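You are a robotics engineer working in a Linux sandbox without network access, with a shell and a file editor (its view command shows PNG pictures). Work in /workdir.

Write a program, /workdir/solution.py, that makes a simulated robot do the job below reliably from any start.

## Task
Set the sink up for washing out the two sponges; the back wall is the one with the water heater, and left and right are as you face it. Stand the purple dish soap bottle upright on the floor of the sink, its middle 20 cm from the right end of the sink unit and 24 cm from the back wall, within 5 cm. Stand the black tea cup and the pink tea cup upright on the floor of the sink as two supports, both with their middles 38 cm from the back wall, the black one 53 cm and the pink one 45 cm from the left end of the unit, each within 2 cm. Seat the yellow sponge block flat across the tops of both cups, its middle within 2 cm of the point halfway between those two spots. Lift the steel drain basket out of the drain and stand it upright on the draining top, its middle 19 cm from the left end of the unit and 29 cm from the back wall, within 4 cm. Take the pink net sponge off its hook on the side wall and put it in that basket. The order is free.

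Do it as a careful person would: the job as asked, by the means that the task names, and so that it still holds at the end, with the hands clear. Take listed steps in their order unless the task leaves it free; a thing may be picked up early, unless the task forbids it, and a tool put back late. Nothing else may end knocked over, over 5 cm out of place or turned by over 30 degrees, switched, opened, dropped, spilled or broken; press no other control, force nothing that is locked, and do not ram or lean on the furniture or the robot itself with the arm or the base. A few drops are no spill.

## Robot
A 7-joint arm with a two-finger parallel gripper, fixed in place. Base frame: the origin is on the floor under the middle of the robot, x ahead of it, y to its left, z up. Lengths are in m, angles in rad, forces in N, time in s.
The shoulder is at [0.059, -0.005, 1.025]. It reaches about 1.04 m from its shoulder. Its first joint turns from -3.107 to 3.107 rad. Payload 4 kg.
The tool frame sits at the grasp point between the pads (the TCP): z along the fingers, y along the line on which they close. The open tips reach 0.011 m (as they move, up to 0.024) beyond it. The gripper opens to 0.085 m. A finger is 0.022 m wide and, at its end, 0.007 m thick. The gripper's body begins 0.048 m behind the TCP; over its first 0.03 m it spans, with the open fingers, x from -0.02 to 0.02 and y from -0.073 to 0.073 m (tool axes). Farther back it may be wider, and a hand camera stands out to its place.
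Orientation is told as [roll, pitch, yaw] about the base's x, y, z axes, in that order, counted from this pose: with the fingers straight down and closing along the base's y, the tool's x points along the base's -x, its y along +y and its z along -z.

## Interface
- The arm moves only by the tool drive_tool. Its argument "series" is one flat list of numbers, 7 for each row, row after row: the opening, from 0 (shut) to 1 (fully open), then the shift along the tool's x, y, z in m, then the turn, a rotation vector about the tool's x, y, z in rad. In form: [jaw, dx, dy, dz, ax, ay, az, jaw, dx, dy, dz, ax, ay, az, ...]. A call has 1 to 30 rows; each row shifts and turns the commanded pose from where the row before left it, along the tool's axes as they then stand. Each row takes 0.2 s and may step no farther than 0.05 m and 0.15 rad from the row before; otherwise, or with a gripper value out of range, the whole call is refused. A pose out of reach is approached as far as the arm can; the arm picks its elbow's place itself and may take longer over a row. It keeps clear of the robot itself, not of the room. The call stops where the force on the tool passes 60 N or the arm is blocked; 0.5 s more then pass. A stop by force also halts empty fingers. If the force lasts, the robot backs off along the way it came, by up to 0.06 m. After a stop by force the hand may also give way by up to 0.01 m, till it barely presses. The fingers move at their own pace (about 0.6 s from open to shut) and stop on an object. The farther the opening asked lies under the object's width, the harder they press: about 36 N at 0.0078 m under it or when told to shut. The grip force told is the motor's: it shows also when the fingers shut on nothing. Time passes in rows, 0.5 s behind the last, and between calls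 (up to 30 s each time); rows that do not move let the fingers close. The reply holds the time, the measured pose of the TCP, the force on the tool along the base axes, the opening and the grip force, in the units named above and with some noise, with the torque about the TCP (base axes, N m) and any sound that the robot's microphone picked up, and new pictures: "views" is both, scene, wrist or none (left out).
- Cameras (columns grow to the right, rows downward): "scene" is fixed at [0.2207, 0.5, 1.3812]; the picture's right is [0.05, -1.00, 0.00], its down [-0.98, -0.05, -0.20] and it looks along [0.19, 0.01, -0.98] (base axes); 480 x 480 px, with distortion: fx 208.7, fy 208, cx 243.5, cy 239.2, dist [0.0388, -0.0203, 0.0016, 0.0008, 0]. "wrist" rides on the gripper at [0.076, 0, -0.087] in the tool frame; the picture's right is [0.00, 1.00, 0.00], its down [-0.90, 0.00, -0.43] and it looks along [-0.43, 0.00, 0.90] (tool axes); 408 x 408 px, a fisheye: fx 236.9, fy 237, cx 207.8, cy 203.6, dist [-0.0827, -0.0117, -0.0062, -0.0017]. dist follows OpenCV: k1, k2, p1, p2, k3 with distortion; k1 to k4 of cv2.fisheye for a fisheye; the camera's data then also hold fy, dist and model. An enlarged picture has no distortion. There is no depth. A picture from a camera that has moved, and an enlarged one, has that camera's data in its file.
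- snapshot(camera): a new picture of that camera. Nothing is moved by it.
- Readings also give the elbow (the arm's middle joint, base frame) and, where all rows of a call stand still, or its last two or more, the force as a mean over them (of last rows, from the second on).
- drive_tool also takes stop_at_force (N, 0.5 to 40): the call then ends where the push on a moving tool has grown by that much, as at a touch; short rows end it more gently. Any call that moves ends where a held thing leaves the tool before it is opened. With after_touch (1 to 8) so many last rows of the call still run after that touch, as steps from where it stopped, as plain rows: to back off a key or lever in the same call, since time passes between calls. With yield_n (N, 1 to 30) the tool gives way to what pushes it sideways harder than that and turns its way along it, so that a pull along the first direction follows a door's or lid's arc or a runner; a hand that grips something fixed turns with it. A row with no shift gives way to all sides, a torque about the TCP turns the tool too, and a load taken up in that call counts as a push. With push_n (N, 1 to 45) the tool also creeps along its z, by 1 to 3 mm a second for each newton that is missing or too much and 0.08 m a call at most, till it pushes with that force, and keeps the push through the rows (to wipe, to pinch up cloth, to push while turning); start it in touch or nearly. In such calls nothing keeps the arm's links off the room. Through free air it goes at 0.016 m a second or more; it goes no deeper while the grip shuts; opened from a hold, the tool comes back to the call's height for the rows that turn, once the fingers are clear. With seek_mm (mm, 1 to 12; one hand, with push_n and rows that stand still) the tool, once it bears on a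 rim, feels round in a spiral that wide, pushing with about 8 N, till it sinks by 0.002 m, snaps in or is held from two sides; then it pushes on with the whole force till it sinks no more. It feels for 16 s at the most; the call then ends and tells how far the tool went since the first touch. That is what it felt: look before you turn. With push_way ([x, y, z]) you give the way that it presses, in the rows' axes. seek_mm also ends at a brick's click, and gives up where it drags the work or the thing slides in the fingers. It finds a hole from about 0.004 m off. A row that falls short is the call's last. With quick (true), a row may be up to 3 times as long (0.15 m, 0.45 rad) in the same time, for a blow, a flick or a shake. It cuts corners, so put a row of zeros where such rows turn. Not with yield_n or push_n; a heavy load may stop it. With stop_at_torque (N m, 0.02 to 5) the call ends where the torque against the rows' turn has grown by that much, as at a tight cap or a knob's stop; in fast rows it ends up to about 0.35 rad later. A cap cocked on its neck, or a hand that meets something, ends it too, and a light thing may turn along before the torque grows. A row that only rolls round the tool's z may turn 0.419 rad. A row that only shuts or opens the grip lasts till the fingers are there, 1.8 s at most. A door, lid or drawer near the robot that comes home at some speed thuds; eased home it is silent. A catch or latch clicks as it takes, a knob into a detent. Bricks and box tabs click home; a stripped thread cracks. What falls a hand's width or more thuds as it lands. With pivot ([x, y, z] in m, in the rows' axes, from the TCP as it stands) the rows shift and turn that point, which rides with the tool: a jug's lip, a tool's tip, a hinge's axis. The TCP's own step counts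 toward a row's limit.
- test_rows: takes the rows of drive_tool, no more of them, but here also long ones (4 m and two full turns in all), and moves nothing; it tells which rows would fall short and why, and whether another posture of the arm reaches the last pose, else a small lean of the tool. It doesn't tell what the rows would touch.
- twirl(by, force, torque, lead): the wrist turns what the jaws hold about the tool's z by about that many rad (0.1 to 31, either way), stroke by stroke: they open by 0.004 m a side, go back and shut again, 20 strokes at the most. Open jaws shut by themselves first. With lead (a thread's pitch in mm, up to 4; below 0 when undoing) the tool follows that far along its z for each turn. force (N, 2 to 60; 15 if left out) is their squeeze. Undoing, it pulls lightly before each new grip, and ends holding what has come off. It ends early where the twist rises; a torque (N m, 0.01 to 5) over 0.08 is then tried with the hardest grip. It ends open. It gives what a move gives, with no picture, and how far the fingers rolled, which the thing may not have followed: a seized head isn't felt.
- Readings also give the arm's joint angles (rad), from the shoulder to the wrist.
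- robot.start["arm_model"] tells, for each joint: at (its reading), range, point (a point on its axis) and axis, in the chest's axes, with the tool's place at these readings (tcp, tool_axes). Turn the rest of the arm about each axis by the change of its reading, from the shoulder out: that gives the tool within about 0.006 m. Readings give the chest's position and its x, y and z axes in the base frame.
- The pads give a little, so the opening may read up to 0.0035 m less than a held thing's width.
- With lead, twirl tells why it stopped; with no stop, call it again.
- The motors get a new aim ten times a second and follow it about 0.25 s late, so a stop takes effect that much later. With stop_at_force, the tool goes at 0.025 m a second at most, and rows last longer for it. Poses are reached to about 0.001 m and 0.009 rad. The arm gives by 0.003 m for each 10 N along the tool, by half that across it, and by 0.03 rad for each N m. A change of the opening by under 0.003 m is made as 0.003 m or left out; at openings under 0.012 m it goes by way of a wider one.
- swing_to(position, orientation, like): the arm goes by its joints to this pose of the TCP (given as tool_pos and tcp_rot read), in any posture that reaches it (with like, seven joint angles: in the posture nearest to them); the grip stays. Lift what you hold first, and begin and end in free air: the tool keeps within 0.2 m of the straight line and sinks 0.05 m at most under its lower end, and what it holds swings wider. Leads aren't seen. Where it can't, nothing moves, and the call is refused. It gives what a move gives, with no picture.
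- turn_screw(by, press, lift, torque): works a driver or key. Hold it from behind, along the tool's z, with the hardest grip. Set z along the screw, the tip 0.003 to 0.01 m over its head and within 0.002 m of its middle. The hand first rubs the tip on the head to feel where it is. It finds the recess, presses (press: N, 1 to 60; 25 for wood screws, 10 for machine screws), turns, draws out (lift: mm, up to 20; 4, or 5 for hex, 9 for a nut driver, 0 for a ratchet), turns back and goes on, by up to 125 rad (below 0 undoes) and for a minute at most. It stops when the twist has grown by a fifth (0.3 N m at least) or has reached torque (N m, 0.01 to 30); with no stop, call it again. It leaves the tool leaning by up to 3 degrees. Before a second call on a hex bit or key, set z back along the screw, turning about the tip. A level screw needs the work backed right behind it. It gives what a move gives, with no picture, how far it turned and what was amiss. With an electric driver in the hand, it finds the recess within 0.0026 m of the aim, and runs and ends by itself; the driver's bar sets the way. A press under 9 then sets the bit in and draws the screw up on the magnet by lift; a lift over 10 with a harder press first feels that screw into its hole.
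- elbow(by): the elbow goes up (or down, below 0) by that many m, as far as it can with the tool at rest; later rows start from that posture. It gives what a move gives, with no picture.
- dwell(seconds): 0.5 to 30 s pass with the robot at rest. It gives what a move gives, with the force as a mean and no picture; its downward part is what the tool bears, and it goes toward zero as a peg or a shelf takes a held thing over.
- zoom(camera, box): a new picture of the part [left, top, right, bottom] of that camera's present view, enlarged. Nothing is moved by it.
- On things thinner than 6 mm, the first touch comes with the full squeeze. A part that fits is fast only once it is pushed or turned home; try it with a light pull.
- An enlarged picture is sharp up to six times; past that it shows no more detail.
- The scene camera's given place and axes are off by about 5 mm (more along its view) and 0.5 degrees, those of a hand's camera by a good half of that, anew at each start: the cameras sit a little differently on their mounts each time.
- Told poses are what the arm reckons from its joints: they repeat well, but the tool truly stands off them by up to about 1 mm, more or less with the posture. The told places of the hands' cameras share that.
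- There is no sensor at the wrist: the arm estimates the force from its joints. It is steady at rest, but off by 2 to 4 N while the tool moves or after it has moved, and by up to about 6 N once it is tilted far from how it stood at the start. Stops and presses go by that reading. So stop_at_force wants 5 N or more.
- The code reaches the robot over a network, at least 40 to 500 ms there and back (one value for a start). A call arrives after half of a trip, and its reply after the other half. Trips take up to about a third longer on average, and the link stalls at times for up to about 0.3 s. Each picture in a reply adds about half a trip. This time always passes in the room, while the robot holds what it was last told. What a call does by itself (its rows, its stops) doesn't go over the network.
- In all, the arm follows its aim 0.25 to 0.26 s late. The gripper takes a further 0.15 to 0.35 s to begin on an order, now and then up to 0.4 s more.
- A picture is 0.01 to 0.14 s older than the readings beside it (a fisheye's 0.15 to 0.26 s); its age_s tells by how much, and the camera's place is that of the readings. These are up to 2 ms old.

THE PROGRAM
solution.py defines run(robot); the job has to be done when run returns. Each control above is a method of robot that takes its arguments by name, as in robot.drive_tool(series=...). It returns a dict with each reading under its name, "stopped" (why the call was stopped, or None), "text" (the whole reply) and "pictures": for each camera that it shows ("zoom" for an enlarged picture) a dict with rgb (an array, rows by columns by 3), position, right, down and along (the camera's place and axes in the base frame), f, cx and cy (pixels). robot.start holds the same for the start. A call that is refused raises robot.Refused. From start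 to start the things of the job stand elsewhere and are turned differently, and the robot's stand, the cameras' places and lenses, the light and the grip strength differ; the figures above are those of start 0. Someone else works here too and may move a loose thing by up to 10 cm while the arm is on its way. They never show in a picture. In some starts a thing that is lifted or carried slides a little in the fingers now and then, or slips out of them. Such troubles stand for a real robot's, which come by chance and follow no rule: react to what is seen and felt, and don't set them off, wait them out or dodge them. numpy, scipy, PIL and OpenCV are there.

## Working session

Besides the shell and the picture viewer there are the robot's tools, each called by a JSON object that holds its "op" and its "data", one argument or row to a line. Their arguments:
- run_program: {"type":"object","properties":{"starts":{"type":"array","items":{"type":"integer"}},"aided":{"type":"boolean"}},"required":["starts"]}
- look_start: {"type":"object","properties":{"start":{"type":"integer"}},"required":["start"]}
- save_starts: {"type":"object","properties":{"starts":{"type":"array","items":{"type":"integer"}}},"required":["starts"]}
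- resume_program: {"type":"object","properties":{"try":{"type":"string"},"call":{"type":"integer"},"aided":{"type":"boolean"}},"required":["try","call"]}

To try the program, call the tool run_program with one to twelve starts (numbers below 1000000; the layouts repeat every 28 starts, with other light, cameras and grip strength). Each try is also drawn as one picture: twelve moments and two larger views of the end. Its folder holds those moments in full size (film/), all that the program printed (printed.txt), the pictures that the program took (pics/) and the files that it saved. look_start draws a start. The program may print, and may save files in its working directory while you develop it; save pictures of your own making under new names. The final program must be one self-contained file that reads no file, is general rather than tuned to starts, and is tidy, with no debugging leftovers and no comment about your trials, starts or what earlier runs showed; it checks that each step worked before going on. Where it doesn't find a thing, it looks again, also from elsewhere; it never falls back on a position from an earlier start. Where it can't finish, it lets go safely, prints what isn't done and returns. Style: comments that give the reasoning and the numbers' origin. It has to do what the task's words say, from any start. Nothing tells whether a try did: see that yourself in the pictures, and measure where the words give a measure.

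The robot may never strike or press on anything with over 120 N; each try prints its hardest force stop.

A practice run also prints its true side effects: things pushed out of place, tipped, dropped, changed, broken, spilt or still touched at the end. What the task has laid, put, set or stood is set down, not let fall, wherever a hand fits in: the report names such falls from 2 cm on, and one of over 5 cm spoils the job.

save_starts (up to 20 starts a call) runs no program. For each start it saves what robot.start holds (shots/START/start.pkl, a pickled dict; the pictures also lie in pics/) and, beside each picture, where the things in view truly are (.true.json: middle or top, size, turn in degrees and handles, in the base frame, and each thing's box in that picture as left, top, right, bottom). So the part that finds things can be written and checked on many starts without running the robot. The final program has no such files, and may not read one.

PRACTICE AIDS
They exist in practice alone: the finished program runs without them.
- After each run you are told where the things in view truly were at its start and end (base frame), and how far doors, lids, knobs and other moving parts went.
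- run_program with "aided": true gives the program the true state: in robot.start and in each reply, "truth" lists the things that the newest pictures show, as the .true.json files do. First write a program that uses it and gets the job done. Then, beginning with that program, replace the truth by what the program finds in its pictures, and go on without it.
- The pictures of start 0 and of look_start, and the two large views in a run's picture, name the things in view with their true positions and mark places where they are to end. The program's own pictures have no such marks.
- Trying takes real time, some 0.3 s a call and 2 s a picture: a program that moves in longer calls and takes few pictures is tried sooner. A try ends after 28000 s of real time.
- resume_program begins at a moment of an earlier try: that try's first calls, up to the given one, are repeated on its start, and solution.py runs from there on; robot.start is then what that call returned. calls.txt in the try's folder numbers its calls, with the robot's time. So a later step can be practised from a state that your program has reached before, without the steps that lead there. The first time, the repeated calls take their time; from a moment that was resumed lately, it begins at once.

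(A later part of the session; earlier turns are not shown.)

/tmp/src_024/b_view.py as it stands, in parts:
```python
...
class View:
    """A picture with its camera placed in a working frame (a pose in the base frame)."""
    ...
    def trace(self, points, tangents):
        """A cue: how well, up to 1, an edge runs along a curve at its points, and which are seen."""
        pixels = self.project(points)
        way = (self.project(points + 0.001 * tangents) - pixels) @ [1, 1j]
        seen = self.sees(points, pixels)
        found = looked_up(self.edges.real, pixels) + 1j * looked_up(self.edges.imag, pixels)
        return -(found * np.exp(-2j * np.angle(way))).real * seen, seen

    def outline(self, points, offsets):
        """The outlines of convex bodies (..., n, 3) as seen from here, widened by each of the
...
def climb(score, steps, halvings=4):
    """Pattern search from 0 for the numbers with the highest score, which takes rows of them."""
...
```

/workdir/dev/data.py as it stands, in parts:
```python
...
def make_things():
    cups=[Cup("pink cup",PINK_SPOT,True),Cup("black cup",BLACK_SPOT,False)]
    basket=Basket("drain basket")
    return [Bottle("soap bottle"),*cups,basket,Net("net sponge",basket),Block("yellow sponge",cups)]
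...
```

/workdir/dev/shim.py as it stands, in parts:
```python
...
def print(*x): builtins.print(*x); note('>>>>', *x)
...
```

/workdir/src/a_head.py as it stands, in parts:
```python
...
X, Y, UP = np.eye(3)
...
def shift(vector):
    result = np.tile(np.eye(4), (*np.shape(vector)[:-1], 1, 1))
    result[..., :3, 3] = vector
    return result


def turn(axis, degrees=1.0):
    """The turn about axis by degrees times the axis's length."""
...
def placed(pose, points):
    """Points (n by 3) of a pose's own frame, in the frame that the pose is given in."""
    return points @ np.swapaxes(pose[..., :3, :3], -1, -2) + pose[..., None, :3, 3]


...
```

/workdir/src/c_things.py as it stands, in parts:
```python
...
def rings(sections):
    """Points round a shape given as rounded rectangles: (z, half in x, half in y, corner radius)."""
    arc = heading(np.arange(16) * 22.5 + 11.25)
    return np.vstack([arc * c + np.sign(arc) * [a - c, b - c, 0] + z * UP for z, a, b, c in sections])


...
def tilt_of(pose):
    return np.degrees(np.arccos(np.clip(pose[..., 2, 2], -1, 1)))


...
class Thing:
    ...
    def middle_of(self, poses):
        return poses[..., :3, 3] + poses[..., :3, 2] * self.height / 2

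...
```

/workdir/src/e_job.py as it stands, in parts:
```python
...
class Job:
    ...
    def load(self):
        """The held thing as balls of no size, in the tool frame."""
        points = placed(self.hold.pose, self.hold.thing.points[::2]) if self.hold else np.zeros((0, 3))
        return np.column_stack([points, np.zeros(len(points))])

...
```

```bash
cd /workdir; cat dev/x4.py; cat dev/ov.py; grep -n -v "drive_tool\|elbow t" runs/026_start30/out.txt | sed -n 1,260p | cut -c1-150 | grep -v "unseen" | head -170
```

```text
FRAME=np.array([[0.7101853756232851, 0.7040147244559687, 0.0, 0.49310745027750796], [-0.7040147244559685, 0.7101853756232851, 0.0, 0.2783797754158541], [0.0, 0.0, 0.9999999999999999, 0.0], [0.0, 0.0, 0.0, 1.0]])
POSES={k:np.array(v) for k,v in {'soap bottle': [[0.9671108625420952, -0.25435522316847436, 0.0, 0.15647385554589943], [0.25435522316847436, 0.9671108625420952, 0.0, 0.06971897059893278], [0.0, 0.0, 1.0, 0.64], [0.0, 0.0, 0.0, 1.0]], 'pink cup': [[0.9659258262890681, -0.25881904510252074, 0.0, -0.1865], [0.25881904510252074, 0.9659258262890682, 0.0, -0.069], [0.0, 0.0, 0.9999999999999999, 0.64], [0.0, 0.0, 0.0, 1.0]], 'black cup': [[0.9753088568113921, 0.22084527123136527, 0.0, -0.2717028203993697], [-0.22084527123136527, 0.9753088568113921, 0.0, -0.08367657577747355], [0.0, 0.0, 1.0, 0.64], [0.0, 0.0, 0.0, 1.0]], 'drain basket': [[0.9510565162951536, -0.30901699437494745, 0.0, -0.0035], [0.30901699437494745, 0.9510565162951536, 0.0, 0.045], [0.0, 0.0, 1.0, 0.549], [0.0, 0.0, 0.0, 1.0]], 'net sponge': [[1.0, 0.0, 0.0, 0.33099999999999996], [0.0, 1.0, 0.0, -0.0835], [0.0, 0.0, 1.0, 1.09], [0.0, 0.0, 0.0, 1.0]], 'yellow sponge': [[1.0, 0.0, 0.0, 0.1185], [0.0, 1.0, 0.0, -0.0835], [0.0, 0.0, 1.0, 0.64], [0.0, 0.0, 0.0, 1.0]]}.items()}
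def before_run(job):
    job.arm.frame=FRAME
    job.robot.start=dict(job.robot.start,arm_model=dict(point=[[0,0,0],[0.0625,-0.0048,0]]))
    job.arm.reply=job.robot.dwell(seconds=.5)
    for t in job.things: t.pose=POSES[t.name]; t.lost=any(n in t.name for n in ['cup'])
    job.find_unit=lambda: None
    survey=job.survey
    def skip(): job.survey=survey
    job.survey=skip
    job.run()
"""overlay: python dev/ov.py RUN name idx... : the pose believed AFTER the look (red) and truth centre (green)"""
exec(open('/workdir/dev/data.py').read())
import sys
L=pickle.load(open(f'/workdir/runs/{sys.argv[1]}/log.pkl','rb')); th=[t for t in make_things() if sys.argv[2] in t.name][0]; ims=[]
for i in map(int,sys.argv[3:]):
    e=L[i]; v=View(e['picture'],e['frame'],e['gap']); th.pose=L[i+1]['poses'][th.name]; k=2
    im=cv2.resize(np.uint8((e['picture']['rgb']/255.)**.8*255),None,fx=k,fy=k,interpolation=cv2.INTER_CUBIC)
    for c in (v.outline(placed(th.pose,th.points),[0])[0][0],hoop(th.pose,th.corner,th.height)[0]):
        cv2.polylines(im,[np.int32(v.project(c)*k+k/2-.5)],True,(255,0,0),1,cv2.LINE_AA)
    cv2.putText(im,'%d %s'%(i,e['tag']),(5,25),0,.8,(255,255,0),2); ims.append(im[:680])
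sheet(ims,4,n=460)
1:  #1 dwell t=207 [ -0.232  -0.092   0.979 167.48   25.382   0.107] gap 0.0848 0.0 F [-0.6  0.2  0.5] q [ 0.5  0.3 -0.4  1.8 -0.4  0.9  1.6] el -0.04
2:search pink cup
6:  #5 look 0 search:pink cup
7:   at black cup [-0.205 -0.058  0.667] -11.0 tilt 86 scores [0.05] [0.71 0.63 0.56] err [11. 41. 42.] 0 BIGERR
8:   at pink cup [-0.148 -0.07   0.64 ] 16.0 tilt 0 scores [0.07] [0.65 0.47 0.46] err [ 3. -1. -0.] 0
15:  #12 look 1 search:pink cup
19:  #15 look 2 search:pink cup
20:   at black cup [-0.205 -0.054  0.667] -13.0 tilt 86 scores [0.02] [0.7  0.62 0.43] err [-53.  15.  27.] 0 BIGERR
21:move black cup
22:pick black cup
23:>>>> black cup: no room for the hand
24:move black cup
25:pick black cup
26:search black cup
28:  #17 look 3 search:black cup
29:   at black cup [-0.206 -0.06   0.667] -10.0 tilt 86 scores [0.59] [0.66 0.59 0.51] err [10. 39. 42.] 0 BIGERR
35:  #23 look 4 search:black cup
36:   at black cup [-0.212 -0.06   0.667] -13.0 tilt 86 scores [0.56] [0.6  0.59 0.58] err [ 4. 40. 42.] 0 BIGERR
40:close_in black cup
41:  #27 look 5 close_in:black cup
42:   at black cup [-0.21  -0.063  0.667] -12.0 tilt 86 scores [0.51] [0.45 0.42 0.4 ] err [ 5. 36. 42.] 0 BIGERR
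43:   at pink cup [-0.148 -0.07   0.64 ] 16.0 tilt 0 scores [0.82] [0.82 0.37 0.24] err [ 3. -1. -0.] 0
45:  #29 look 6 close_in:black cup
46:   at black cup [-0.234 -0.117  0.667] -34.0 tilt 86 scores [0.47] [0.54 0.54 0.52] err [-18. -18.  42.] 0 BIGERR
47:   at pink cup [-0.148 -0.07   0.64 ] 16.0 tilt 0 scores [0.73] [0.73 0.37 0.17] err [ 3. -1. -0.] 0
49:>>>> black cup: no room for the hand
50:move black cup
51:pick black cup
52:search black cup
55:  #33 look 7 search:black cup
56:   at black cup [-0.205 -0.061  0.667] -11.0 tilt 86 scores [0.25] [0.63 0.6  0.52] err [11. 38. 42.] 0 BIGERR
62:  #39 look 8 search:black cup
63:   at black cup [-0.211 -0.06   0.667] -15.0 tilt 86 scores [0.39] [0.61 0.57 0.56] err [ 4. 39. 42.] 0 BIGERR
67:close_in black cup
68:  #43 look 9 close_in:black cup
69:   at black cup [-0.212 -0.064  0.667] -10.0 tilt 86 scores [0.5] [0.4  0.39 0.39] err [ 4. 35. 42.] 0 BIGERR
70:   at pink cup [-0.148 -0.07   0.64 ] 16.0 tilt 0 scores [0.82] [0.83 0.39 0.12] err [ 3. -1. -0.] 0
72:  #45 look 10 close_in:black cup
73:   at black cup [-0.234 -0.117  0.667] -35.0 tilt 86 scores [0.48] [0.56 0.46 0.45] err [-18. -18.  42.] 0 BIGERR
74:   at pink cup [-0.148 -0.07   0.64 ] 16.0 tilt 0 scores [0.68] [0.69 0.36 0.19] err [ 3. -1. -0.] 0
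76:>>>> black cup: no room for the hand
77:move black cup
78:pick black cup
79:search black cup
83:  #50 look 11 search:black cup
84:   at black cup [-0.203 -0.056  0.667] 169.0 tilt 86 scores [0.51] [0.64 0.64 0.51] err [-52.  12.  27.] 0 BIGERR
90:  #56 look 12 search:black cup
91:   at black cup [-0.211 -0.06   0.667] -15.0 tilt 86 scores [0.4] [0.59 0.57 0.55] err [ 5. 39. 42.] 0 BIGERR
95:close_in black cup
96:  #60 look 13 close_in:black cup
97:   at black cup [-0.211 -0.063  0.667] -10.0 tilt 86 scores [0.5] [0.44 0.41 0.4 ] err [ 5. 36. 42.] 0 BIGERR
98:   at pink cup [-0.148 -0.07   0.64 ] 16.0 tilt 0 scores [0.82] [0.82 0.36 0.15] err [ 3. -1. -0.] 0
100:  #62 look 14 close_in:black cup
101:   at black cup [-0.234 -0.118  0.667] -35.0 tilt 86 scores [0.46] [0.54 0.54 0.45] err [-18. -19.  42.] 0 BIGERR
102:   at pink cup [-0.148 -0.07   0.64 ] 16.0 tilt 0 scores [0.73] [0.74 0.37 0.16] err [ 3. -1. -0.] 0
104:>>>> black cup: no room for the hand
105:move black cup
106:pick black cup
107:search black cup
110:  #66 look 15 search:black cup
111:   at black cup [-0.203 -0.061  0.667] -12.0 tilt 86 scores [0.51] [0.63 0.63 0.6 ] err [12. 38. 42.] 0 BIGERR
117:  #72 look 16 search:black cup
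118:   at black cup [-0.213 -0.06   0.667] -14.0 tilt 86 scores [0.39] [0.58 0.57 0.56] err [ 3. 39. 42.] 0 BIGERR
122:close_in black cup
123:  #76 look 17 close_in:black cup
124:   at black cup [-0.209 -0.064  0.667] -13.0 tilt 86 scores [0.51] [0.45 0.43 0.42] err [ 7. 36. 42.] 0 BIGERR
125:   at pink cup [-0.148 -0.07   0.64 ] 16.0 tilt 0 scores [0.82] [0.82 0.33 0.15] err [ 3. -1. -0.] 0
127:  #78 look 18 close_in:black cup
128:   at black cup [-0.234 -0.117  0.667] -35.0 tilt 86 scores [0.54] [0.56 0.49 0.49] err [-18. -18.  42.] 0 BIGERR
129:   at pink cup [-0.148 -0.07   0.64 ] 16.0 tilt 0 scores [0.75] [0.75 0.38 0.17] err [ 3. -1. -0.] 0
131:>>>> black cup: no room for the hand
132:move black cup
133:pick black cup
134:search black cup
137:  #82 look 19 search:black cup
138:   at black cup [-0.204 -0.057  0.667] 169.0 tilt 86 scores [0.51] [0.66 0.66 0.63] err [-53.  12.  27.] 0 BIGERR
144:  #88 look 20 search:black cup
145:   at black cup [-0.207 -0.048  0.667] 167.0 tilt 86 scores [0.38] [0.6  0.57 0.56] err [-55.  21.  27.] 0 BIGERR
146:>>>> black cup: no room for the hand
147:move black cup
148:pick black cup
149:search black cup
153:  #92 look 21 search:black cup
154:   at black cup [-0.204 -0.056  0.667] 169.0 tilt 86 scores [0.64] [0.64 0.53 0.53] err [-52.  12.  27.] 0 BIGERR
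160:  #98 look 22 search:black cup
161:   at black cup [-0.21  -0.059  0.667] 165.0 tilt 86 scores [0.55] [0.6  0.59 0.57] err [ 5. 40. 42.] 0 BIGERR
165:close_in black cup
166:  #102 look 23 close_in:black cup
167:   at black cup [-0.21  -0.064  0.667] 166.0 tilt 86 scores [0.5] [0.44 0.42 0.41] err [ 6. 35. 42.] 0 BIGERR
168:   at pink cup [-0.148 -0.07   0.64 ] 16.0 tilt 0 scores [0.82] [0.82 0.82 0.37] err [ 3. -1. -0.] 0
170:  #104 look 24 close_in:black cup
171:   at black cup [-0.233 -0.12   0.667] 148.0 tilt 86 scores [0.53] [0.56 0.53 0.5 ] err [-17. -20.  42.] 0 BIGERR
172:   at pink cup [-0.148 -0.07   0.64 ] 16.0 tilt 0 scores [0.74] [0.74 0.37 0.22] err [ 3. -1. -0.] 0
174:>>>> black cup: no room for the hand
175:move black cup
176:pick black cup
177:search black cup
181:  #109 look 25 search:black cup
182:   at black cup [-0.203 -0.056  0.667] -11.0 tilt 86 scores [0.52] [0.65 0.65 0.52] err [-52.  13.  27.] 0 BIGERR
189:  #116 look 26 search:black cup
190:   at black cup [-0.211 -0.06   0.667] -14.0 tilt 86 scores [0.39] [0.59 0.59 0.57] err [ 5. 39. 42.] 0 BIGERR
194:close_in black cup
195:  #120 look 27 close_in:black cup
196:   at black cup [-0.212 -0.064  0.667] -9.0 tilt 86 scores [0.51] [0.43 0.42 0.41] err [ 3. 36. 42.] 0 BIGERR
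197:   at pink cup [-0.148 -0.07   0.64 ] 16.0 tilt 0 scores [0.82] [0.82 0.35 0.23] err [ 3. -1. -0.] 0
199:  #122 look 28 close_in:black cup
200:   at black cup [-0.233 -0.118  0.667] -34.0 tilt 86 scores [0.5] [0.57 0.48 0.48] err [-17. -19.  42.] 0 BIGERR
201:   at pink cup [-0.148 -0.07   0.64 ] 16.0 tilt 0 scores [0.71] [0.71 0.37 0.22] err [ 3. -1. -0.] 0
203:>>>> black cup: no room for the hand
204:search black cup
208:  #127 look 29 search:black cup
209:   at black cup [-0.204 -0.056  0.667] 169.0 tilt 86 scores [0.5] [0.62 0.62 0.61] err [-52.  12.  27.] 0 BIGERR
216:  #134 look 30 search:black cup
217:   at black cup [-0.207 -0.049  0.667] -13.0 tilt 86 scores [0.38] [0.59 0.58 0.57] err [-56.  20.  27.] 0 BIGERR
218:move pink cup
219:pick pink cup
221:close_in pink cup
222:  #136 look 31 close_in:pink cup
223:   at pink cup [-0.153 -0.068  0.64 ] 16.0 tilt 0 scores [0.75] [0.74 0.33 0.23] err [-2.  1. -0.] 0
224:   at black cup [-0.207 -0.049  0.667] -13.0 tilt 86 scores [0.48] [0.49 0.4  0.36] err [-56.  20.  27.] 0 BIGERR
225:   at drain basket [-0.004  0.045  0.549] 18.0 tilt 0 scores [0.81] [0.81 0.1  0.1 ] err [ 0.  3. -0.] -2
227:  #138 look 32 close_in:pink cup
228:   at pink cup [-0.152 -0.067  0.64 ] 16.0 tilt 0 scores [0.65] [0.65 0.36 0.33] err [-1.  2. -0.] 0
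229:   at black cup [-0.207 -0.049  0.667] -13.0 tilt 86 scores [0.49] [0.62 0.58 0.49] err [-56.  20.  27.] 0 BIGERR
230:   at drain basket [-0.004  0.045  0.549] 18.0 tilt 0 scores [0.59] [0.59 0.13 0.1 ] err [ 0.  3. -0.] -2
232:  #140 look 33 close_in:pink cup
233:   at pink cup [-0.153 -0.067  0.64 ] 16.0 tilt 0 scores [0.54] [0.4  0.27 0.19] err [-1.  2. -0.] 0
234:   at black cup [-0.207 -0.049  0.667] -13.0 tilt 86 scores [0.47] [0.65 0.57 0.46] err [-56.  20.  27.] 0 BIGERR
235:   at drain basket [-0.004  0.045  0.549] 18.0 tilt 0 scores [0.34] [0.39 0.15 0.14] err [ 0.  3. -0.] -2
237:  #142 look 34 pick:pink cup
238:lift pink cup
240:  #144 look 35 lift:pink cup
241:      held truth: centre-tcp [-0.0593 -0.0329 -0.1093] tilt 88 yaw -53.0 [0.628, 0.712]
242:      held truth: centre-tcp [-0.0012  0.0008 -0.0203] tilt 0 yaw -17.0 [0.72, 0.798]
243:   slide [-0.  0. -0.]
244:carry pink cup
246:  #146 look 36 carry:pink cup
247:      held truth: centre-tcp [-0.0282 -0.1378 -0.0691] tilt 88 yaw -53.0 [0.628, 0.712]
248:      held truth: centre-tcp [ 0.0006  0.0006 -0.0201] tilt 1 yaw -31.0 [0.679, 0.759]
249:   slide [ 1. -1. -2.]
250:set_down pink cup
253:let_go pink cup
256:  #151 look 37 move:pink cup
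257:   at pink cup [-0.18   0.042  0.64 ] -0.0 tilt 0 scores [0.78] [0.78 0.24 0.13] err [-1.  2. -0.] 0
258:move black cup
259:pick black cup
262:close_in black cup
263:  #154 look 38 close_in:black cup
264:   at black cup [-0.204 -0.062  0.667] -4.0 tilt 86 scores [0.52] [0.55 0.5  0.45] err [ 3. 39. 39.] 0 BIGERR
265:   at pink cup [-0.18   0.042  0.64 ] -0.0 tilt 0 scores [0.56] [0.55 0.27 0.23] err [-1.  2. -0.] 0
267:  #156 look 39 close_in:black cup
268:   at black cup [-0.205 -0.069  0.667] -4.0 tilt 86 scores [0.55] [0.55 0.46 0.44] err [ 3. 31. 39.] 0 BIGERR
270:  #158 look 40 close_in:black cup
271:   at black cup [-0.218 -0.15   0.667] -13.0 tilt 86 scores [0.49] [0.58 0.58 0.45] err [-10. -50.  39.] 0 BIGERR
274:close_in black cup
275:  #161 look 41 close_in:black cup
276:   at black cup [-0.206 -0.061  0.667] -2.0 tilt 86 scores [0.46] [0.56 0.56 0.48] err [ 2. 39. 39.] 0 BIGERR
277:   at pink cup [-0.18   0.042  0.64 ] -0.0 tilt 0 scores [0.6] [0.6  0.14 0.11] err [-1.  2. -0.] 0
280:close_in black cup
281:  #164 look 42 close_in:black cup
282:   at black cup [-0.206 -0.061  0.667] -2.0 tilt 86 scores [0.56] [0.44 0.43 0.42] err [ 1. 39. 39.] 0 BIGERR
283:   at pink cup [-0.18   0.042  0.64 ] -0.0 tilt 0 scores [0.49] [0.48 0.26 0.11] err [-1.  2. -0.] 0
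285:  #166 look 43 close_in:black cup
286:   at black cup [-0.197 -0.049  0.667] -9.0 tilt 86 scores [0.55] [0.56 0.47 0.43] err [10. 52. 39.] 0 BIGERR
289:close_in black cup
290:  #169 look 44 close_in:black cup
291:   at black cup [-0.206 -0.061  0.667] -2.0 tilt 86 scores [0.49] [0.58 0.49 0.46] err [ 1. 39. 39.] 0 BIGERR
292:   at pink cup [-0.18   0.042  0.64 ] -0.0 tilt 0 scores [0.57] [0.57 0.13 0.11] err [-1.  2. -0.] 0
294:  #171 look 45 close_in:black cup
295:   at black cup [-0.207 -0.061  0.667] -2.0 tilt 86 scores [0.56] [0.56 0.48 0.48] err [ 1. 39. 39.] 0 BIGERR
```

```bash
cd /workdir; python dev/ov.py 026_start30 black 4 5 6 38 39 40 43 46 47 48 49 50; grep -n -v "drive_tool\|elbow t" runs/026_start30/out.txt | sed -n 232,400p | cut -c1-130 | grep -v "unseen\|at pink\|at drain\|look" | head -110
```

```text
399:   at black cup [-0.217 -0.139  0.667] 166.0 tilt 86 scores [0.5] [0.59 0.56 0.45] err [ -9. -38.  39.] 0 BIGERR
402:close_in black cup
404:   at black cup [-0.206 -0.06   0.667] 178.0 tilt 86 scores [0.43] [0.57 0.54 0.51] err [ 2. 40. 39.] 0 BIGERR
408:close_in black cup
410:   at black cup [-0.206 -0.068  0.667] 178.0 tilt 86 scores [0.55] [0.44 0.44 0.43] err [ 1. 32. 39.] 0 BIGERR
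414:   at black cup [-0.204 -0.068  0.667] 176.0 tilt 86 scores [0.58] [0.53 0.48 0.47] err [ 3. 32. 39.] 0 BIGERR
417:   at black cup [-0.22  -0.146  0.667] 164.0 tilt 86 scores [0.47] [0.57 0.57 0.56] err [-12. -45.  39.] 0 BIGERR
420:close_in black cup
422:   at black cup [-0.207 -0.061  0.667] 179.0 tilt 86 scores [0.44] [0.57 0.57 0.51] err [ 0. 39. 39.] 0 BIGERR
426:close_in black cup
428:   at black cup [-0.206 -0.061  0.667] 178.0 tilt 86 scores [0.56] [0.51 0.45 0.43] err [ 2. 39. 39.] 0 BIGERR
432:   at black cup [-0.205 -0.062  0.667] 177.0 tilt 86 scores [0.56] [0.54 0.48 0.44] err [ 2. 39. 39.] 0 BIGERR
435:   at black cup [-0.221 -0.137  0.667] 160.0 tilt 86 scores [0.51] [0.57 0.57 0.47] err [-14. -36.  39.] 0 BIGERR
437:>>>> black cup: could not get the fingers round it
438:search black cup
442:   at black cup [-0.202 -0.059  0.667] -2.0 tilt 86 scores [0.55] [0.67 0.67 0.63] err [ 5. 42. 39.] 0 BIGERR
449:   at black cup [-0.209 -0.062  0.667] -3.0 tilt 86 scores [0.42] [0.68 0.68 0.62] err [-2. 39. 39.] 0 BIGERR
450:move black cup
451:pick black cup
455:close_in black cup
457:   at black cup [-0.205 -0.061  0.667] -3.0 tilt 86 scores [0.57] [0.46 0.43 0.42] err [ 2. 39. 39.] 0 BIGERR
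461:   at black cup [-0.205 -0.061  0.667] -3.0 tilt 86 scores [0.55] [0.53 0.49 0.47] err [ 2. 39. 39.] 0 BIGERR
464:   at black cup [-0.219 -0.137  0.667] -17.0 tilt 86 scores [0.5] [0.6  0.6  0.47] err [-11. -37.  39.] 0 BIGERR
468:close_in black cup
470:   at black cup [-0.205 -0.055  0.667] -1.0 tilt 86 scores [0.41] [0.58 0.58 0.51] err [ 2. 46. 39.] 0 BIGERR
474:close_in black cup
476:   at black cup [-0.206 -0.061  0.667] -2.0 tilt 86 scores [0.52] [0.58 0.44 0.43] err [ 2. 39. 39.] 0 BIGERR
480:   at black cup [-0.198 -0.05   0.667] -9.0 tilt 86 scores [0.56] [0.56 0.49 0.49] err [ 9. 51. 39.] 0 BIGERR
483:close_in black cup
485:   at black cup [-0.197 -0.053  0.667] -9.0 tilt 86 scores [0.5] [0.5  0.47 0.45] err [10. 48. 39.] 0 BIGERR
489:   at black cup [-0.199 -0.055  0.667] -8.0 tilt 86 scores [0.51] [0.48 0.48 0.46] err [ 9. 45. 39.] 0 BIGERR
493:   at black cup [-0.206 -0.059  0.667] -2.0 tilt 86 scores [0.55] [0.54 0.47 0.45] err [ 2. 41. 39.] 0 BIGERR
496:lift black cup
499:      held truth: centre-tcp [-0.0017  0.01   -0.0105] tilt 88 yaw -57.0 [0.666, 0.751]
500:      held truth: centre-tcp [ 0.0251  0.1535 -0.0395] tilt 0 yaw -31.0 [0.64, 0.718]
501:   slide [0. 0. 0.]
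502:carry black cup
506:      held truth: centre-tcp [ 0.0024  0.0089 -0.0114] tilt 85 yaw -98.0 [0.826, 0.914]
507:   slide [-1. -1. -1.]
508:set_down black cup
511:let_go black cup
515:   at black cup [-0.364 -0.093  0.827] -35.0 tilt 86 scores [0.77] [0.77 0.57 0.55] err [24. 31. 39.] 0 BIGERR
516:move black cup
517:pick black cup
521:      ARM NEAR 0.057 elbow [-0.3  -0.31  1.34] wrist [-0.54 -0.15  1.2 ]
523:close_in black cup
525:   at black cup [-0.37  -0.096  0.827] -35.0 tilt 86 scores [0.49] [0.54 0.53 0.52] err [18. 28. 39.] 0 BIGERR
528:   at black cup [-0.368 -0.098  0.827] -38.0 tilt 86 scores [0.46] [0.47 0.45 0.43] err [21. 26. 39.] 0 BIGERR
531:   at black cup [-0.394 -0.086  0.827] -14.0 tilt 86 scores [0.64] [0.64 0.5  0.41] err [-5. 38. 39.] 0 BIGERR
534:close_in black cup
536:   at black cup [-0.405 -0.152  0.827] -27.0 tilt 86 scores [0.21] [0.58 0.57 0.52] err [-16. -28.  39.] 0 BIGERR
539:      ARM NEAR 0.049 elbow [-0.3  -0.29  1.34] wrist [-0.54 -0.16  1.19]
541:      ARM NEAR 0.058 elbow [-0.24 -0.21  1.3 ] wrist [-0.4   0.04  1.18]
543:      ARM NEAR 0.057 elbow [-0.14 -0.22  1.33] wrist [-0.18  0.04  1.16]
544:close_in black cup
546:   at black cup [-0.364 -0.092  0.827] -36.0 tilt 86 scores [0.55] [0.79 0.79 0.79] err [24. 32. 39.] 0 BIGERR
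548:      ARM NEAR 0.057 elbow [-0.14 -0.22  1.33] wrist [-0.18  0.04  1.16]
550:      ARM NEAR 0.050 elbow [-0.23 -0.2   1.29] wrist [-0.39  0.04  1.18]
552:      ARM NEAR 0.048 elbow [-0.31 -0.27  1.32] wrist [-0.54 -0.11  1.18]
554:close_in black cup
556:   at black cup [-0.369 -0.096  0.827] -36.0 tilt 86 scores [0.52] [0.54 0.54 0.52] err [19. 28. 39.] 0 BIGERR
559:   at black cup [-0.368 -0.097  0.827] -38.0 tilt 86 scores [0.48] [0.46 0.43 0.42] err [21. 27. 39.] 0 BIGERR
562:   at black cup [-0.364 -0.098  0.827] -41.0 tilt 86 scores [0.68] [0.6  0.49 0.42] err [24. 26. 39.] 0 BIGERR
565:lift black cup
568:      held truth: centre-tcp [ 0.0166  0.0216 -0.0084] tilt 88 yaw -87.0 [0.828, 0.912]
569:   slide [-1. -1.  0.]
570:carry black cup
576:      held truth: centre-tcp [-0.0053  0.0011 -0.0279] tilt 5 yaw 155.0 [0.671, 0.756]
577:      held truth: centre-tcp [-0.0812  0.1146 -0.0629] tilt 0 yaw -31.0 [0.64, 0.718]
578:   slide [-1. -0. -1.]
579:set_down black cup
583:let_go black cup
587:   at black cup [-0.106 -0.068  0.64 ] -90.0 tilt 0 scores [0.58] [0.58 0.26 0.16] err [-5.  2. -0.] 0
588:move drain basket
589:pick drain basket
595:close_in drain basket
598:   at soap bottle [0.156 0.07  0.64 ] 15.0 tilt 0 scores [0.43] [] err [ 0.  4. -0.] 3
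599:   at yellow sponge [ 0.118 -0.084  0.64 ] 0.0 tilt 0 scores [0.53] [0.26] err [ 1.  3. -0.] 0
608:lift drain basket
611:      held truth: centre-tcp [ 0.0002  0.0025 -0.043 ] tilt 0 yaw -27.0 [0.669, 0.746]
612:   slide [ 1.  0. -1.]
613:carry drain basket
619:      held truth: centre-tcp [ 0.0006  0.0004 -0.0394] tilt 3 yaw 16.0 [0.841, 0.925]
620:   slide [ 0. -0. -2.]
621:set_down drain basket
624:let_go drain basket
629:move net sponge
630:pick net sponge
634:close_in net sponge
636:   at net sponge [ 0.324 -0.084  1.09 ] 3.0 tilt 0 scores [0.82] [] err [ 0. -1. -2.] -2
639:   at net sponge [ 0.325 -0.084  1.09 ] 7.0 tilt 0 scores [0.8] [] err [ 1. -1. -2.] 2
642:   at net sponge [ 0.323 -0.084  1.09 ] 5.0 tilt 0 scores [0.73] [] err [-1. -1. -2.] 0
645:lift net sponge
651:      held truth: centre-tcp [ 0.0058  0.0001 -0.0195] tilt 2 yaw -39.0 [1.102, 1.25]
652:   slide [ 0.  0. -1.]
653:check_supports net sponge
659:      held truth: centre-tcp [ 0.0125 -0.0068 -0.018 ] tilt 42 yaw 104.0 [0.94, 1.081]
661:carry net sponge
664:      held truth: centre-tcp [-0.0016  0.0011 -0.0234] tilt 3 yaw 105.0 [0.902, 1.051]
665:   slide [ 4. -2. -1.]
666:set_down net sponge
670:let_go net sponge
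674:   at net sponge [-0.419  0.008  0.8  ] 149.0 tilt 0 scores [0.57] [0.55] err [-7.  2. -2.] -1
675:survey 
```

View /workdir/dev/m.png

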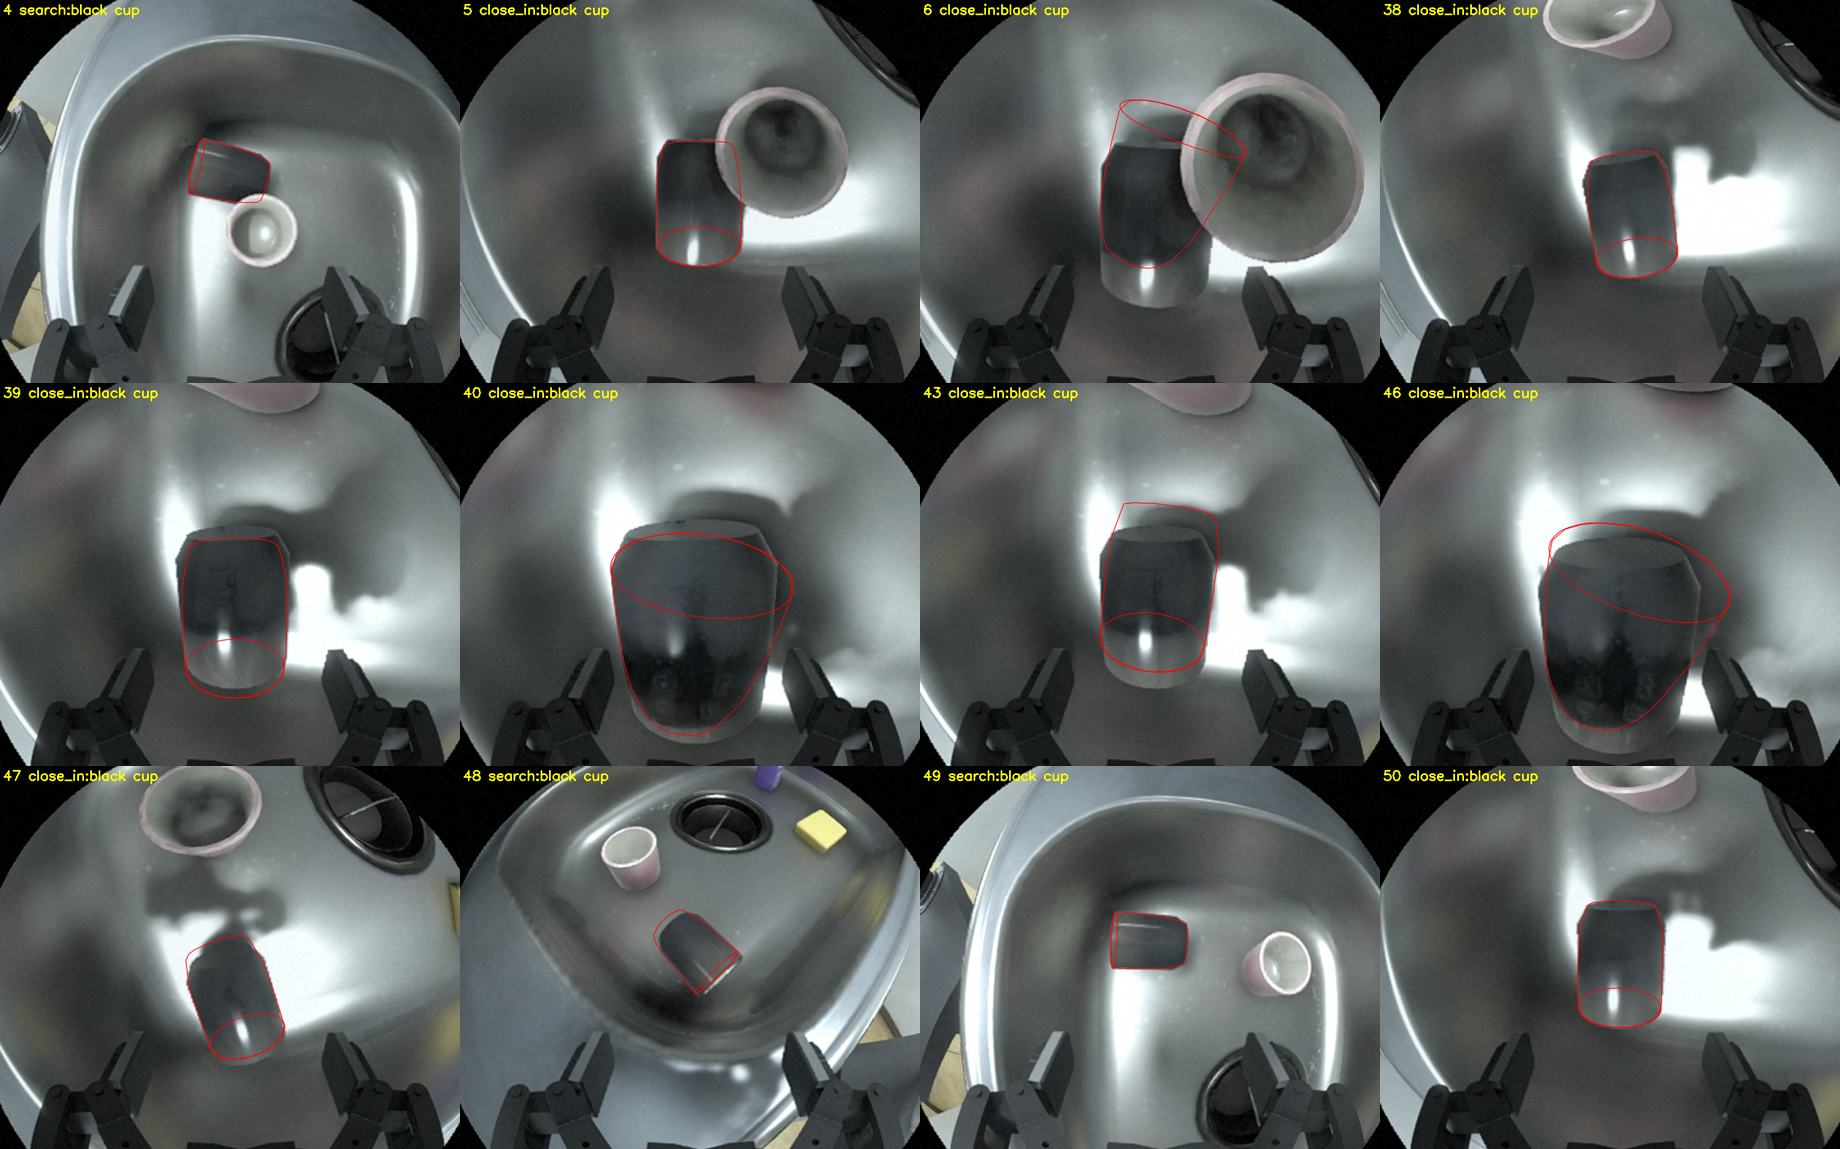

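```bash
cd /workdir; cat dev/data.py | head -60; cat dev/t_flip.py | head -40; cat dev/t_find.py | head -50
```

```text
import pickle,json,glob,numpy as np,time
from PIL import Image
np.set_printoptions(precision=4,suppress=True,linewidth=200)
for _f in sorted(glob.glob('/workdir/src/[a-z]_*.py')): exec(compile(open(_f).read(),_f,'exec'))
S45=turn(UP,-45)[:3,:3]
def frame(o): return shift(o)@turn(UP,-45)
def start(s):
    st=pickle.load(open(f'/workdir/shots/{s}/start.pkl','rb'))
    T=[]
    for c in('scene','wrist'):
        for t in json.load(open(f'/workdir/shots/{s}/pics/000_{c}.true.json'))['things']:
            if not any(t['name']==u['name'] and t.get('centre')==u.get('centre') for u in T): T.append(t)
    o=[t for t in T if t['name']=='sink bowl'][0]['top']
    return st,T,np.array([o[0],o[1],0.])
def sheet(ims,c=4,name='/workdir/dev/m.png',n=None):
    n=n or ims[0].shape[1]; h=int(n*ims[0].shape[0]/ims[0].shape[1])
    M=Image.new('RGB',(c*n,((len(ims)+c-1)//c)*h))
    for i,im in enumerate(ims): M.paste(Image.fromarray(np.uint8(im)).convert('RGB').resize((n,h),Image.LANCZOS),(i%c*n,i//c*h))
    M.save(name)
def local(t,o):
    c=S45.T@(np.array(t['centre'])-o); return c
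def logs(pattern):
    for f in sorted(glob.glob(pattern)):
        yield f.split('/')[-2],pickle.load(open(f,'rb'))
_src=open('/workdir/dev/shim.py').read(); exec(_src[_src.index('_NAMES ='):_src.index('class _Robot')])
def entry_view(e): return View(e['picture'],e['true_frame'],e['gap'])
def make_things():
    cups=[Cup("pink cup",PINK_SPOT,True),Cup("black cup",BLACK_SPOT,False)]
    basket=Basket("drain basket")
    return [Bottle("soap bottle"),*cups,basket,Net("net sponge",basket),Block("yellow sponge",cups)]
def truths(L):
    """per entry: name -> (pose, raw) in the true frame; cups told apart by continuity"""
    out=[]; cup={}
    for e in L:
        F=e['true_frame']; d={}
        for n in _NAMES:
            c=true_poses(n,e['truth'],F)
            if 'cup' not in n and c: d[n]=c[0]
        c=true_poses('pink cup',e['truth'],F); hand=inv(F)@e['frame']@e['hand']
        if not cup and len(c)==2:
            c.sort(key=lambda x:x[0][0,3]); cup={'black cup':c[0][0][:3,3],'pink cup':c[1][0][:3,3]}
        if e['held'] and 'cup' in e['held']: cup[e['held']]=hand[:3,3]-.06*UP
        if cup and c:
            opts=[p for p in ((['pink cup','black cup'],['black cup','pink cup']))]
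            best=min(opts,key=lambda o:sum(norm(cup[n]-x[0][:3,3])**2 for n,x in zip(o,c)))
            for n,x in zip(best,c): d[n]=x; cup[n]=x[0][:3,3]
        out.append(d)
    return out
exec(open('/workdir/dev/data.py').read())
import re,os,sys
if os.environ.get('X'): exec(open(os.environ['X']).read())
cases=[]
for run,L in logs('/workdir/runs/021*/log.pkl'):
    laid={}
    for l in open(f'/workdir/runs/{run}/out.txt').read().split('\n'):
        m=re.search(r'look (\d+) ',l)
        if m:
            i=int(m.group(1))
            for n,P in laid.items():
                if 'cup' in n and not L[i]['held']: cases.append((run[-2:],i,L[i],n,P,None))
        if l.startswith('LAID'): n,r=l[5:].split(' [',1); laid[n]=np.array(eval('['+r))
k=make_things()[2]; R=k.rests()[1]
P=shift([-.213,-.099,FLOOR_Z])@turn(UP,-102-bearing(R[:3,2]))@R
L=pickle.load(open('/workdir/runs/024_start30/log.pkl','rb'))
for i in [36,37,38,39,45,46,47,48,49,50,93,95,96]: cases.append(('24',i,L[i],'black cup',P,shift([-.148,-.068,FLOOR_Z])))
for i in [108,109,110,111,112,113]: cases.append(('24',i,L[i],'black cup',P,shift([-.175,.04,FLOOR_Z])))
L=pickle.load(open('/workdir/runs/025_start30/log.pkl','rb'))
for i in [0,1,2,3,4,5]: cases.append(('25',i,L[i],'black cup',P,shift([-.148,-.068,FLOOR_Z])))
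for i in [18,19,20]: cases.append(('25',i,L[i],'black cup',P,L[i]['poses']['pink cup']))
def one(c):
    run,i,e,n,P,pk=c
    ths=make_things(); th=[t for t in ths if t.name==n][0]; v=View(e['picture'],e['frame'],e['gap'])
    th.pose=P; m=th.middle; px=v.project(m[None])
    if v.sees(m[None],px)[0]<.5: return
    for t in ths:
        if t is not th: t.pose=e['poses'][t.name]
    if pk is not None: ths[1].pose=pk
    v=v.without([t for t in ths if t is not th]); F=shift(m)@turn(UP,180)@shift(-m)@P
    a,b=(th.fit(v,(th.near(np.eye(4),ON_GROUND/2,4)[:,None]@shift(m)@turn(UP,np.arange(-10,11,5))@shift(-m)@Q).reshape(-1,4,4),ON_GROUND)[1] for Q in(P,F))
    th.pose=shift(m*[1,1,0]+[.07,0,ground_z(m)]); t0=time.time()
    R=sorted(th.sightings(v),key=lambda r:-r[1]); mid=lambda Q:placed(Q,UP[None]*th.height/2)[0]
    ok=lambda Q:norm(mid(Q)-m)<.02 and Q[:3,2]@P[:3,2]>.95
    got=max([s for Q,s in R if ok(Q)],default=0); rival=max([s for Q,s in R if norm(mid(Q)-m)>.03],default=0)
    return '%s/%d %s d%.2f true %.2f flip %+.2f got %.2f rival %.2f %s'%(run,i,n[0],norm(v.position-m),a,b-a,got,rival,('FLIP' if b>a else '')+(' MISS' if got<a-.1 else '')),(a,b-a,got,rival,time.time()-t0)
from multiprocessing import Pool
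cv2.setNumThreads(1)
with Pool(2) as p: O=[o for o in p.map(one,cases) if o]
for s,x in O:
exec(open('/workdir/dev/data.py').read())
import sys,os
from multiprocessing import Pool
cv2.setNumThreads(1)
names=sys.argv[1].split(',')
if os.environ.get('X'): exec(os.environ['X'])
def one(f):
    L=pickle.load(open(f,'rb')); T=truths(L); TH=make_things(); out=[]; rng=np.random.default_rng(0)
    for i,(e,t) in enumerate(zip(L,T)):
        if e['held']: continue
        V=[entry_view(e)]; t=dict(t); sv='survey' in e['tag']
        if sv:
            if i>0 and 'survey' in L[i-1]['tag']: continue
            V=[entry_view(x) for x in L[i:i+3]]
            for x in T[i:i+3]: t.update(x)
        for th in TH:
            for o in TH: o.pose=t[o.name][0] if o.name in t else None
            if not any(n in th.name for n in names): continue
            if not(sv or th.name in e['tag'] or len(sys.argv)>2): continue
            t0=time.time(); true=th.pose
            Vs=[v.without([o for o in TH if o is not th and o.pose is not None and (true is None or norm(o.middle-v.position)<norm(th.middle-v.position)+.04) and i>0]) for v in V]
            th.pose=None if i==0 or true is None else shift([*rng.uniform(-.008,.008,2),0] if true[2,3]<1 else [0,*rng.uniform(-.008,.008,2)])@true
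            R=[r for v in Vs for r in th.sightings(v)]
            out.append(dict(run=f.split('/')[-2],i=i,tag=e['tag'],name=th.name,true=true,res=R,time=time.time()-t0,cam=V[0].position,
               seen=0 if true is None else max(np.mean([c[1].mean() for c in th.cues(v,true[None])]) for v in Vs)))
    return out
fs=sorted(glob.glob('/workdir/runs/013*/log.pkl')+glob.glob('/workdir/runs/011*/log.pkl')+glob.glob('/workdir/runs/010*/log.pkl'))
with Pool(2) as p: O=sum(p.map(one,fs),[])
pickle.dump(O,open('/tmp/find.pkl','wb'))
from collections import defaultdict
D=defaultdict(list); F=defaultdict(list)
for o in O:
    good=[(P,s) for P,s in o['res'] if o['true'] is not None and norm((P-o['true'])[:3,3])<.03]
    bad=[(s,o['run'],o['i'],P[:3,3].round(2)) for P,s in o['res'] if o['true'] is None or norm((P-o['true'])[:3,3])>=.03]
    gs=max([s for P,s in good],default=0)
    if bad and max(b[0] for b in bad)>gs: F[o['name']].append(max(bad,key=lambda b:b[0]))
    if o['seen']>.3:
        P,s=max(good,key=lambda g:g[1]) if good else (o['true'],0)
        d=norm(o['true'][:3,3]-o['cam']); yaw=0 if 'cup' in o['name'] else (bearing(P[:3,0])-bearing(o['true'][:3,0])+90)%180-90
        key=(o['name'],o['tag'].split(':')[0]+(str(o['i'] if o['i']<3 else 'E') if 'survey' in o['tag'] else '%.0f'%(d*20) if 'close' in o['tag'] else ''))
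        D[key].append((s,*(1000*(P-o['true'])[:3,3]),yaw,max([b[0] for b in bad],default=0),o['time']))
        if s<.35: print('LOW',o['run'],o['i'],o['name'],round(s,2),'seen',o['seen'].round(2))
for k in sorted(D):
    a=np.array(D[k]); print('%-13s %-9s n=%2d %.2f/%.2f'%(*k,len(a),a[:,0].min(),np.median(a[:,0])),'bias',a[:,1:5].mean(0).round().astype(int),'max',np.abs(a[:,1:5]).max(0).round().astype(int),'rival %.2f margin %.2f t %.1f'%(a[:,5].max(),(a[:,0]-a[:,5]).min(),a[:,6].mean()))
for n in F: print(n,'false:',[(round(float(b[0]),2),b[1][-2:],b[2],b[3].tolist()) for b in sorted(F[n],key=lambda b:-b[0])[:4]])
```

```bash
cd /workdir; cat > dev/t_shape.py <<'E'
exec(open('/workdir/dev/data.py').read())
L=pickle.load(open('/workdir/runs/026_start30/log.pkl','rb'))
idx=[38,39,40,41,43,46,47,48,49,50]
V=[View(L[i]['picture'],L[i]['frame'],L[i]['gap']) for i in idx]
k=make_things()[2]; P0=L[51]['poses']['black cup']; print(P0.round(3))
def model(p):
    r0,z1,r1,r2,h=p[:5]
    pts=rings([(0,r0,r0,r0),(z1,r1,r1,r1),(h,r2,r2,r2)])
    m=shift(k.middle_of(P0)); P=shift(p[5:8])@m@turn(UP,p[8]*1000)@turn(P0[:3,0],p[9]*1000)@inv(m)@P0
    return pts,P
def sc(p):
    pts,P=model(p); o=[]
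    for v in V:
        rims,way=v.outline(placed(P[None],pts),[0]); a,b=v.trace(rims[:,0],way); o.append(a.mean()/(b.mean()+.15))
    return np.mean(o)
p0=np.array([.024,.02,.029,.0325,.078,0,0,0,0,0]); print(sc(p0))
best=(0,None); rng=np.random.default_rng(0)
for t in range(6):
    s=p0+rng.normal(0,.001,10)+np.array([0,-.007,.002,0,0,0,0,0,0,0])
    c,val=climb(lambda rows:np.array([sc(s+r) for r in rows]),np.full(10,.0015),1)
    print(val.round(3),(s+c).round(4),'tilt',tilt_of(model(s+c)[1]).round(1),'low',placed(model(s+c)[1],model(s+c)[0])[:,2].min().round(4),flush=True)
E
timeout 500 python dev/t_shape.py
```

```text
[[ 0.999  0.003 -0.052 -0.205]
 [-0.052  0.061 -0.997 -0.061]
 [ 0.     0.998  0.061  0.667]
 [ 0.     0.     0.     1.   ]]
0.5795252059185299
0.671 [ 0.0234  0.0129  0.0294  0.0304  0.079   0.0004 -0.0002  0.0017  0.0008  0.001 ] tilt 87.5 low 0.6413
0.646 [ 0.0234  0.0123  0.0294  0.0323  0.079  -0.0007 -0.0005 -0.0003  0.0004  0.001 ] tilt 87.5 low 0.6393
0.664 [ 0.0231  0.0114  0.0288  0.0321  0.0774  0.0001 -0.0007  0.0013 -0.0005  0.0025] tilt 89.0 low 0.6401
0.671 [ 0.023   0.0105  0.0286  0.0308  0.0782  0.0004 -0.0007  0.0021  0.0008  0.003 ] tilt 89.5 low 0.6418
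0.654 [ 0.0227  0.0123  0.0293  0.0318  0.0783 -0.0003 -0.      0.0012  0.0003  0.0013] tilt 87.8 low 0.641
0.666 [ 0.0229  0.014   0.0295  0.0309  0.0782  0.0004 -0.0003  0.0022  0.0003  0.0016] tilt 88.1 low 0.642
```

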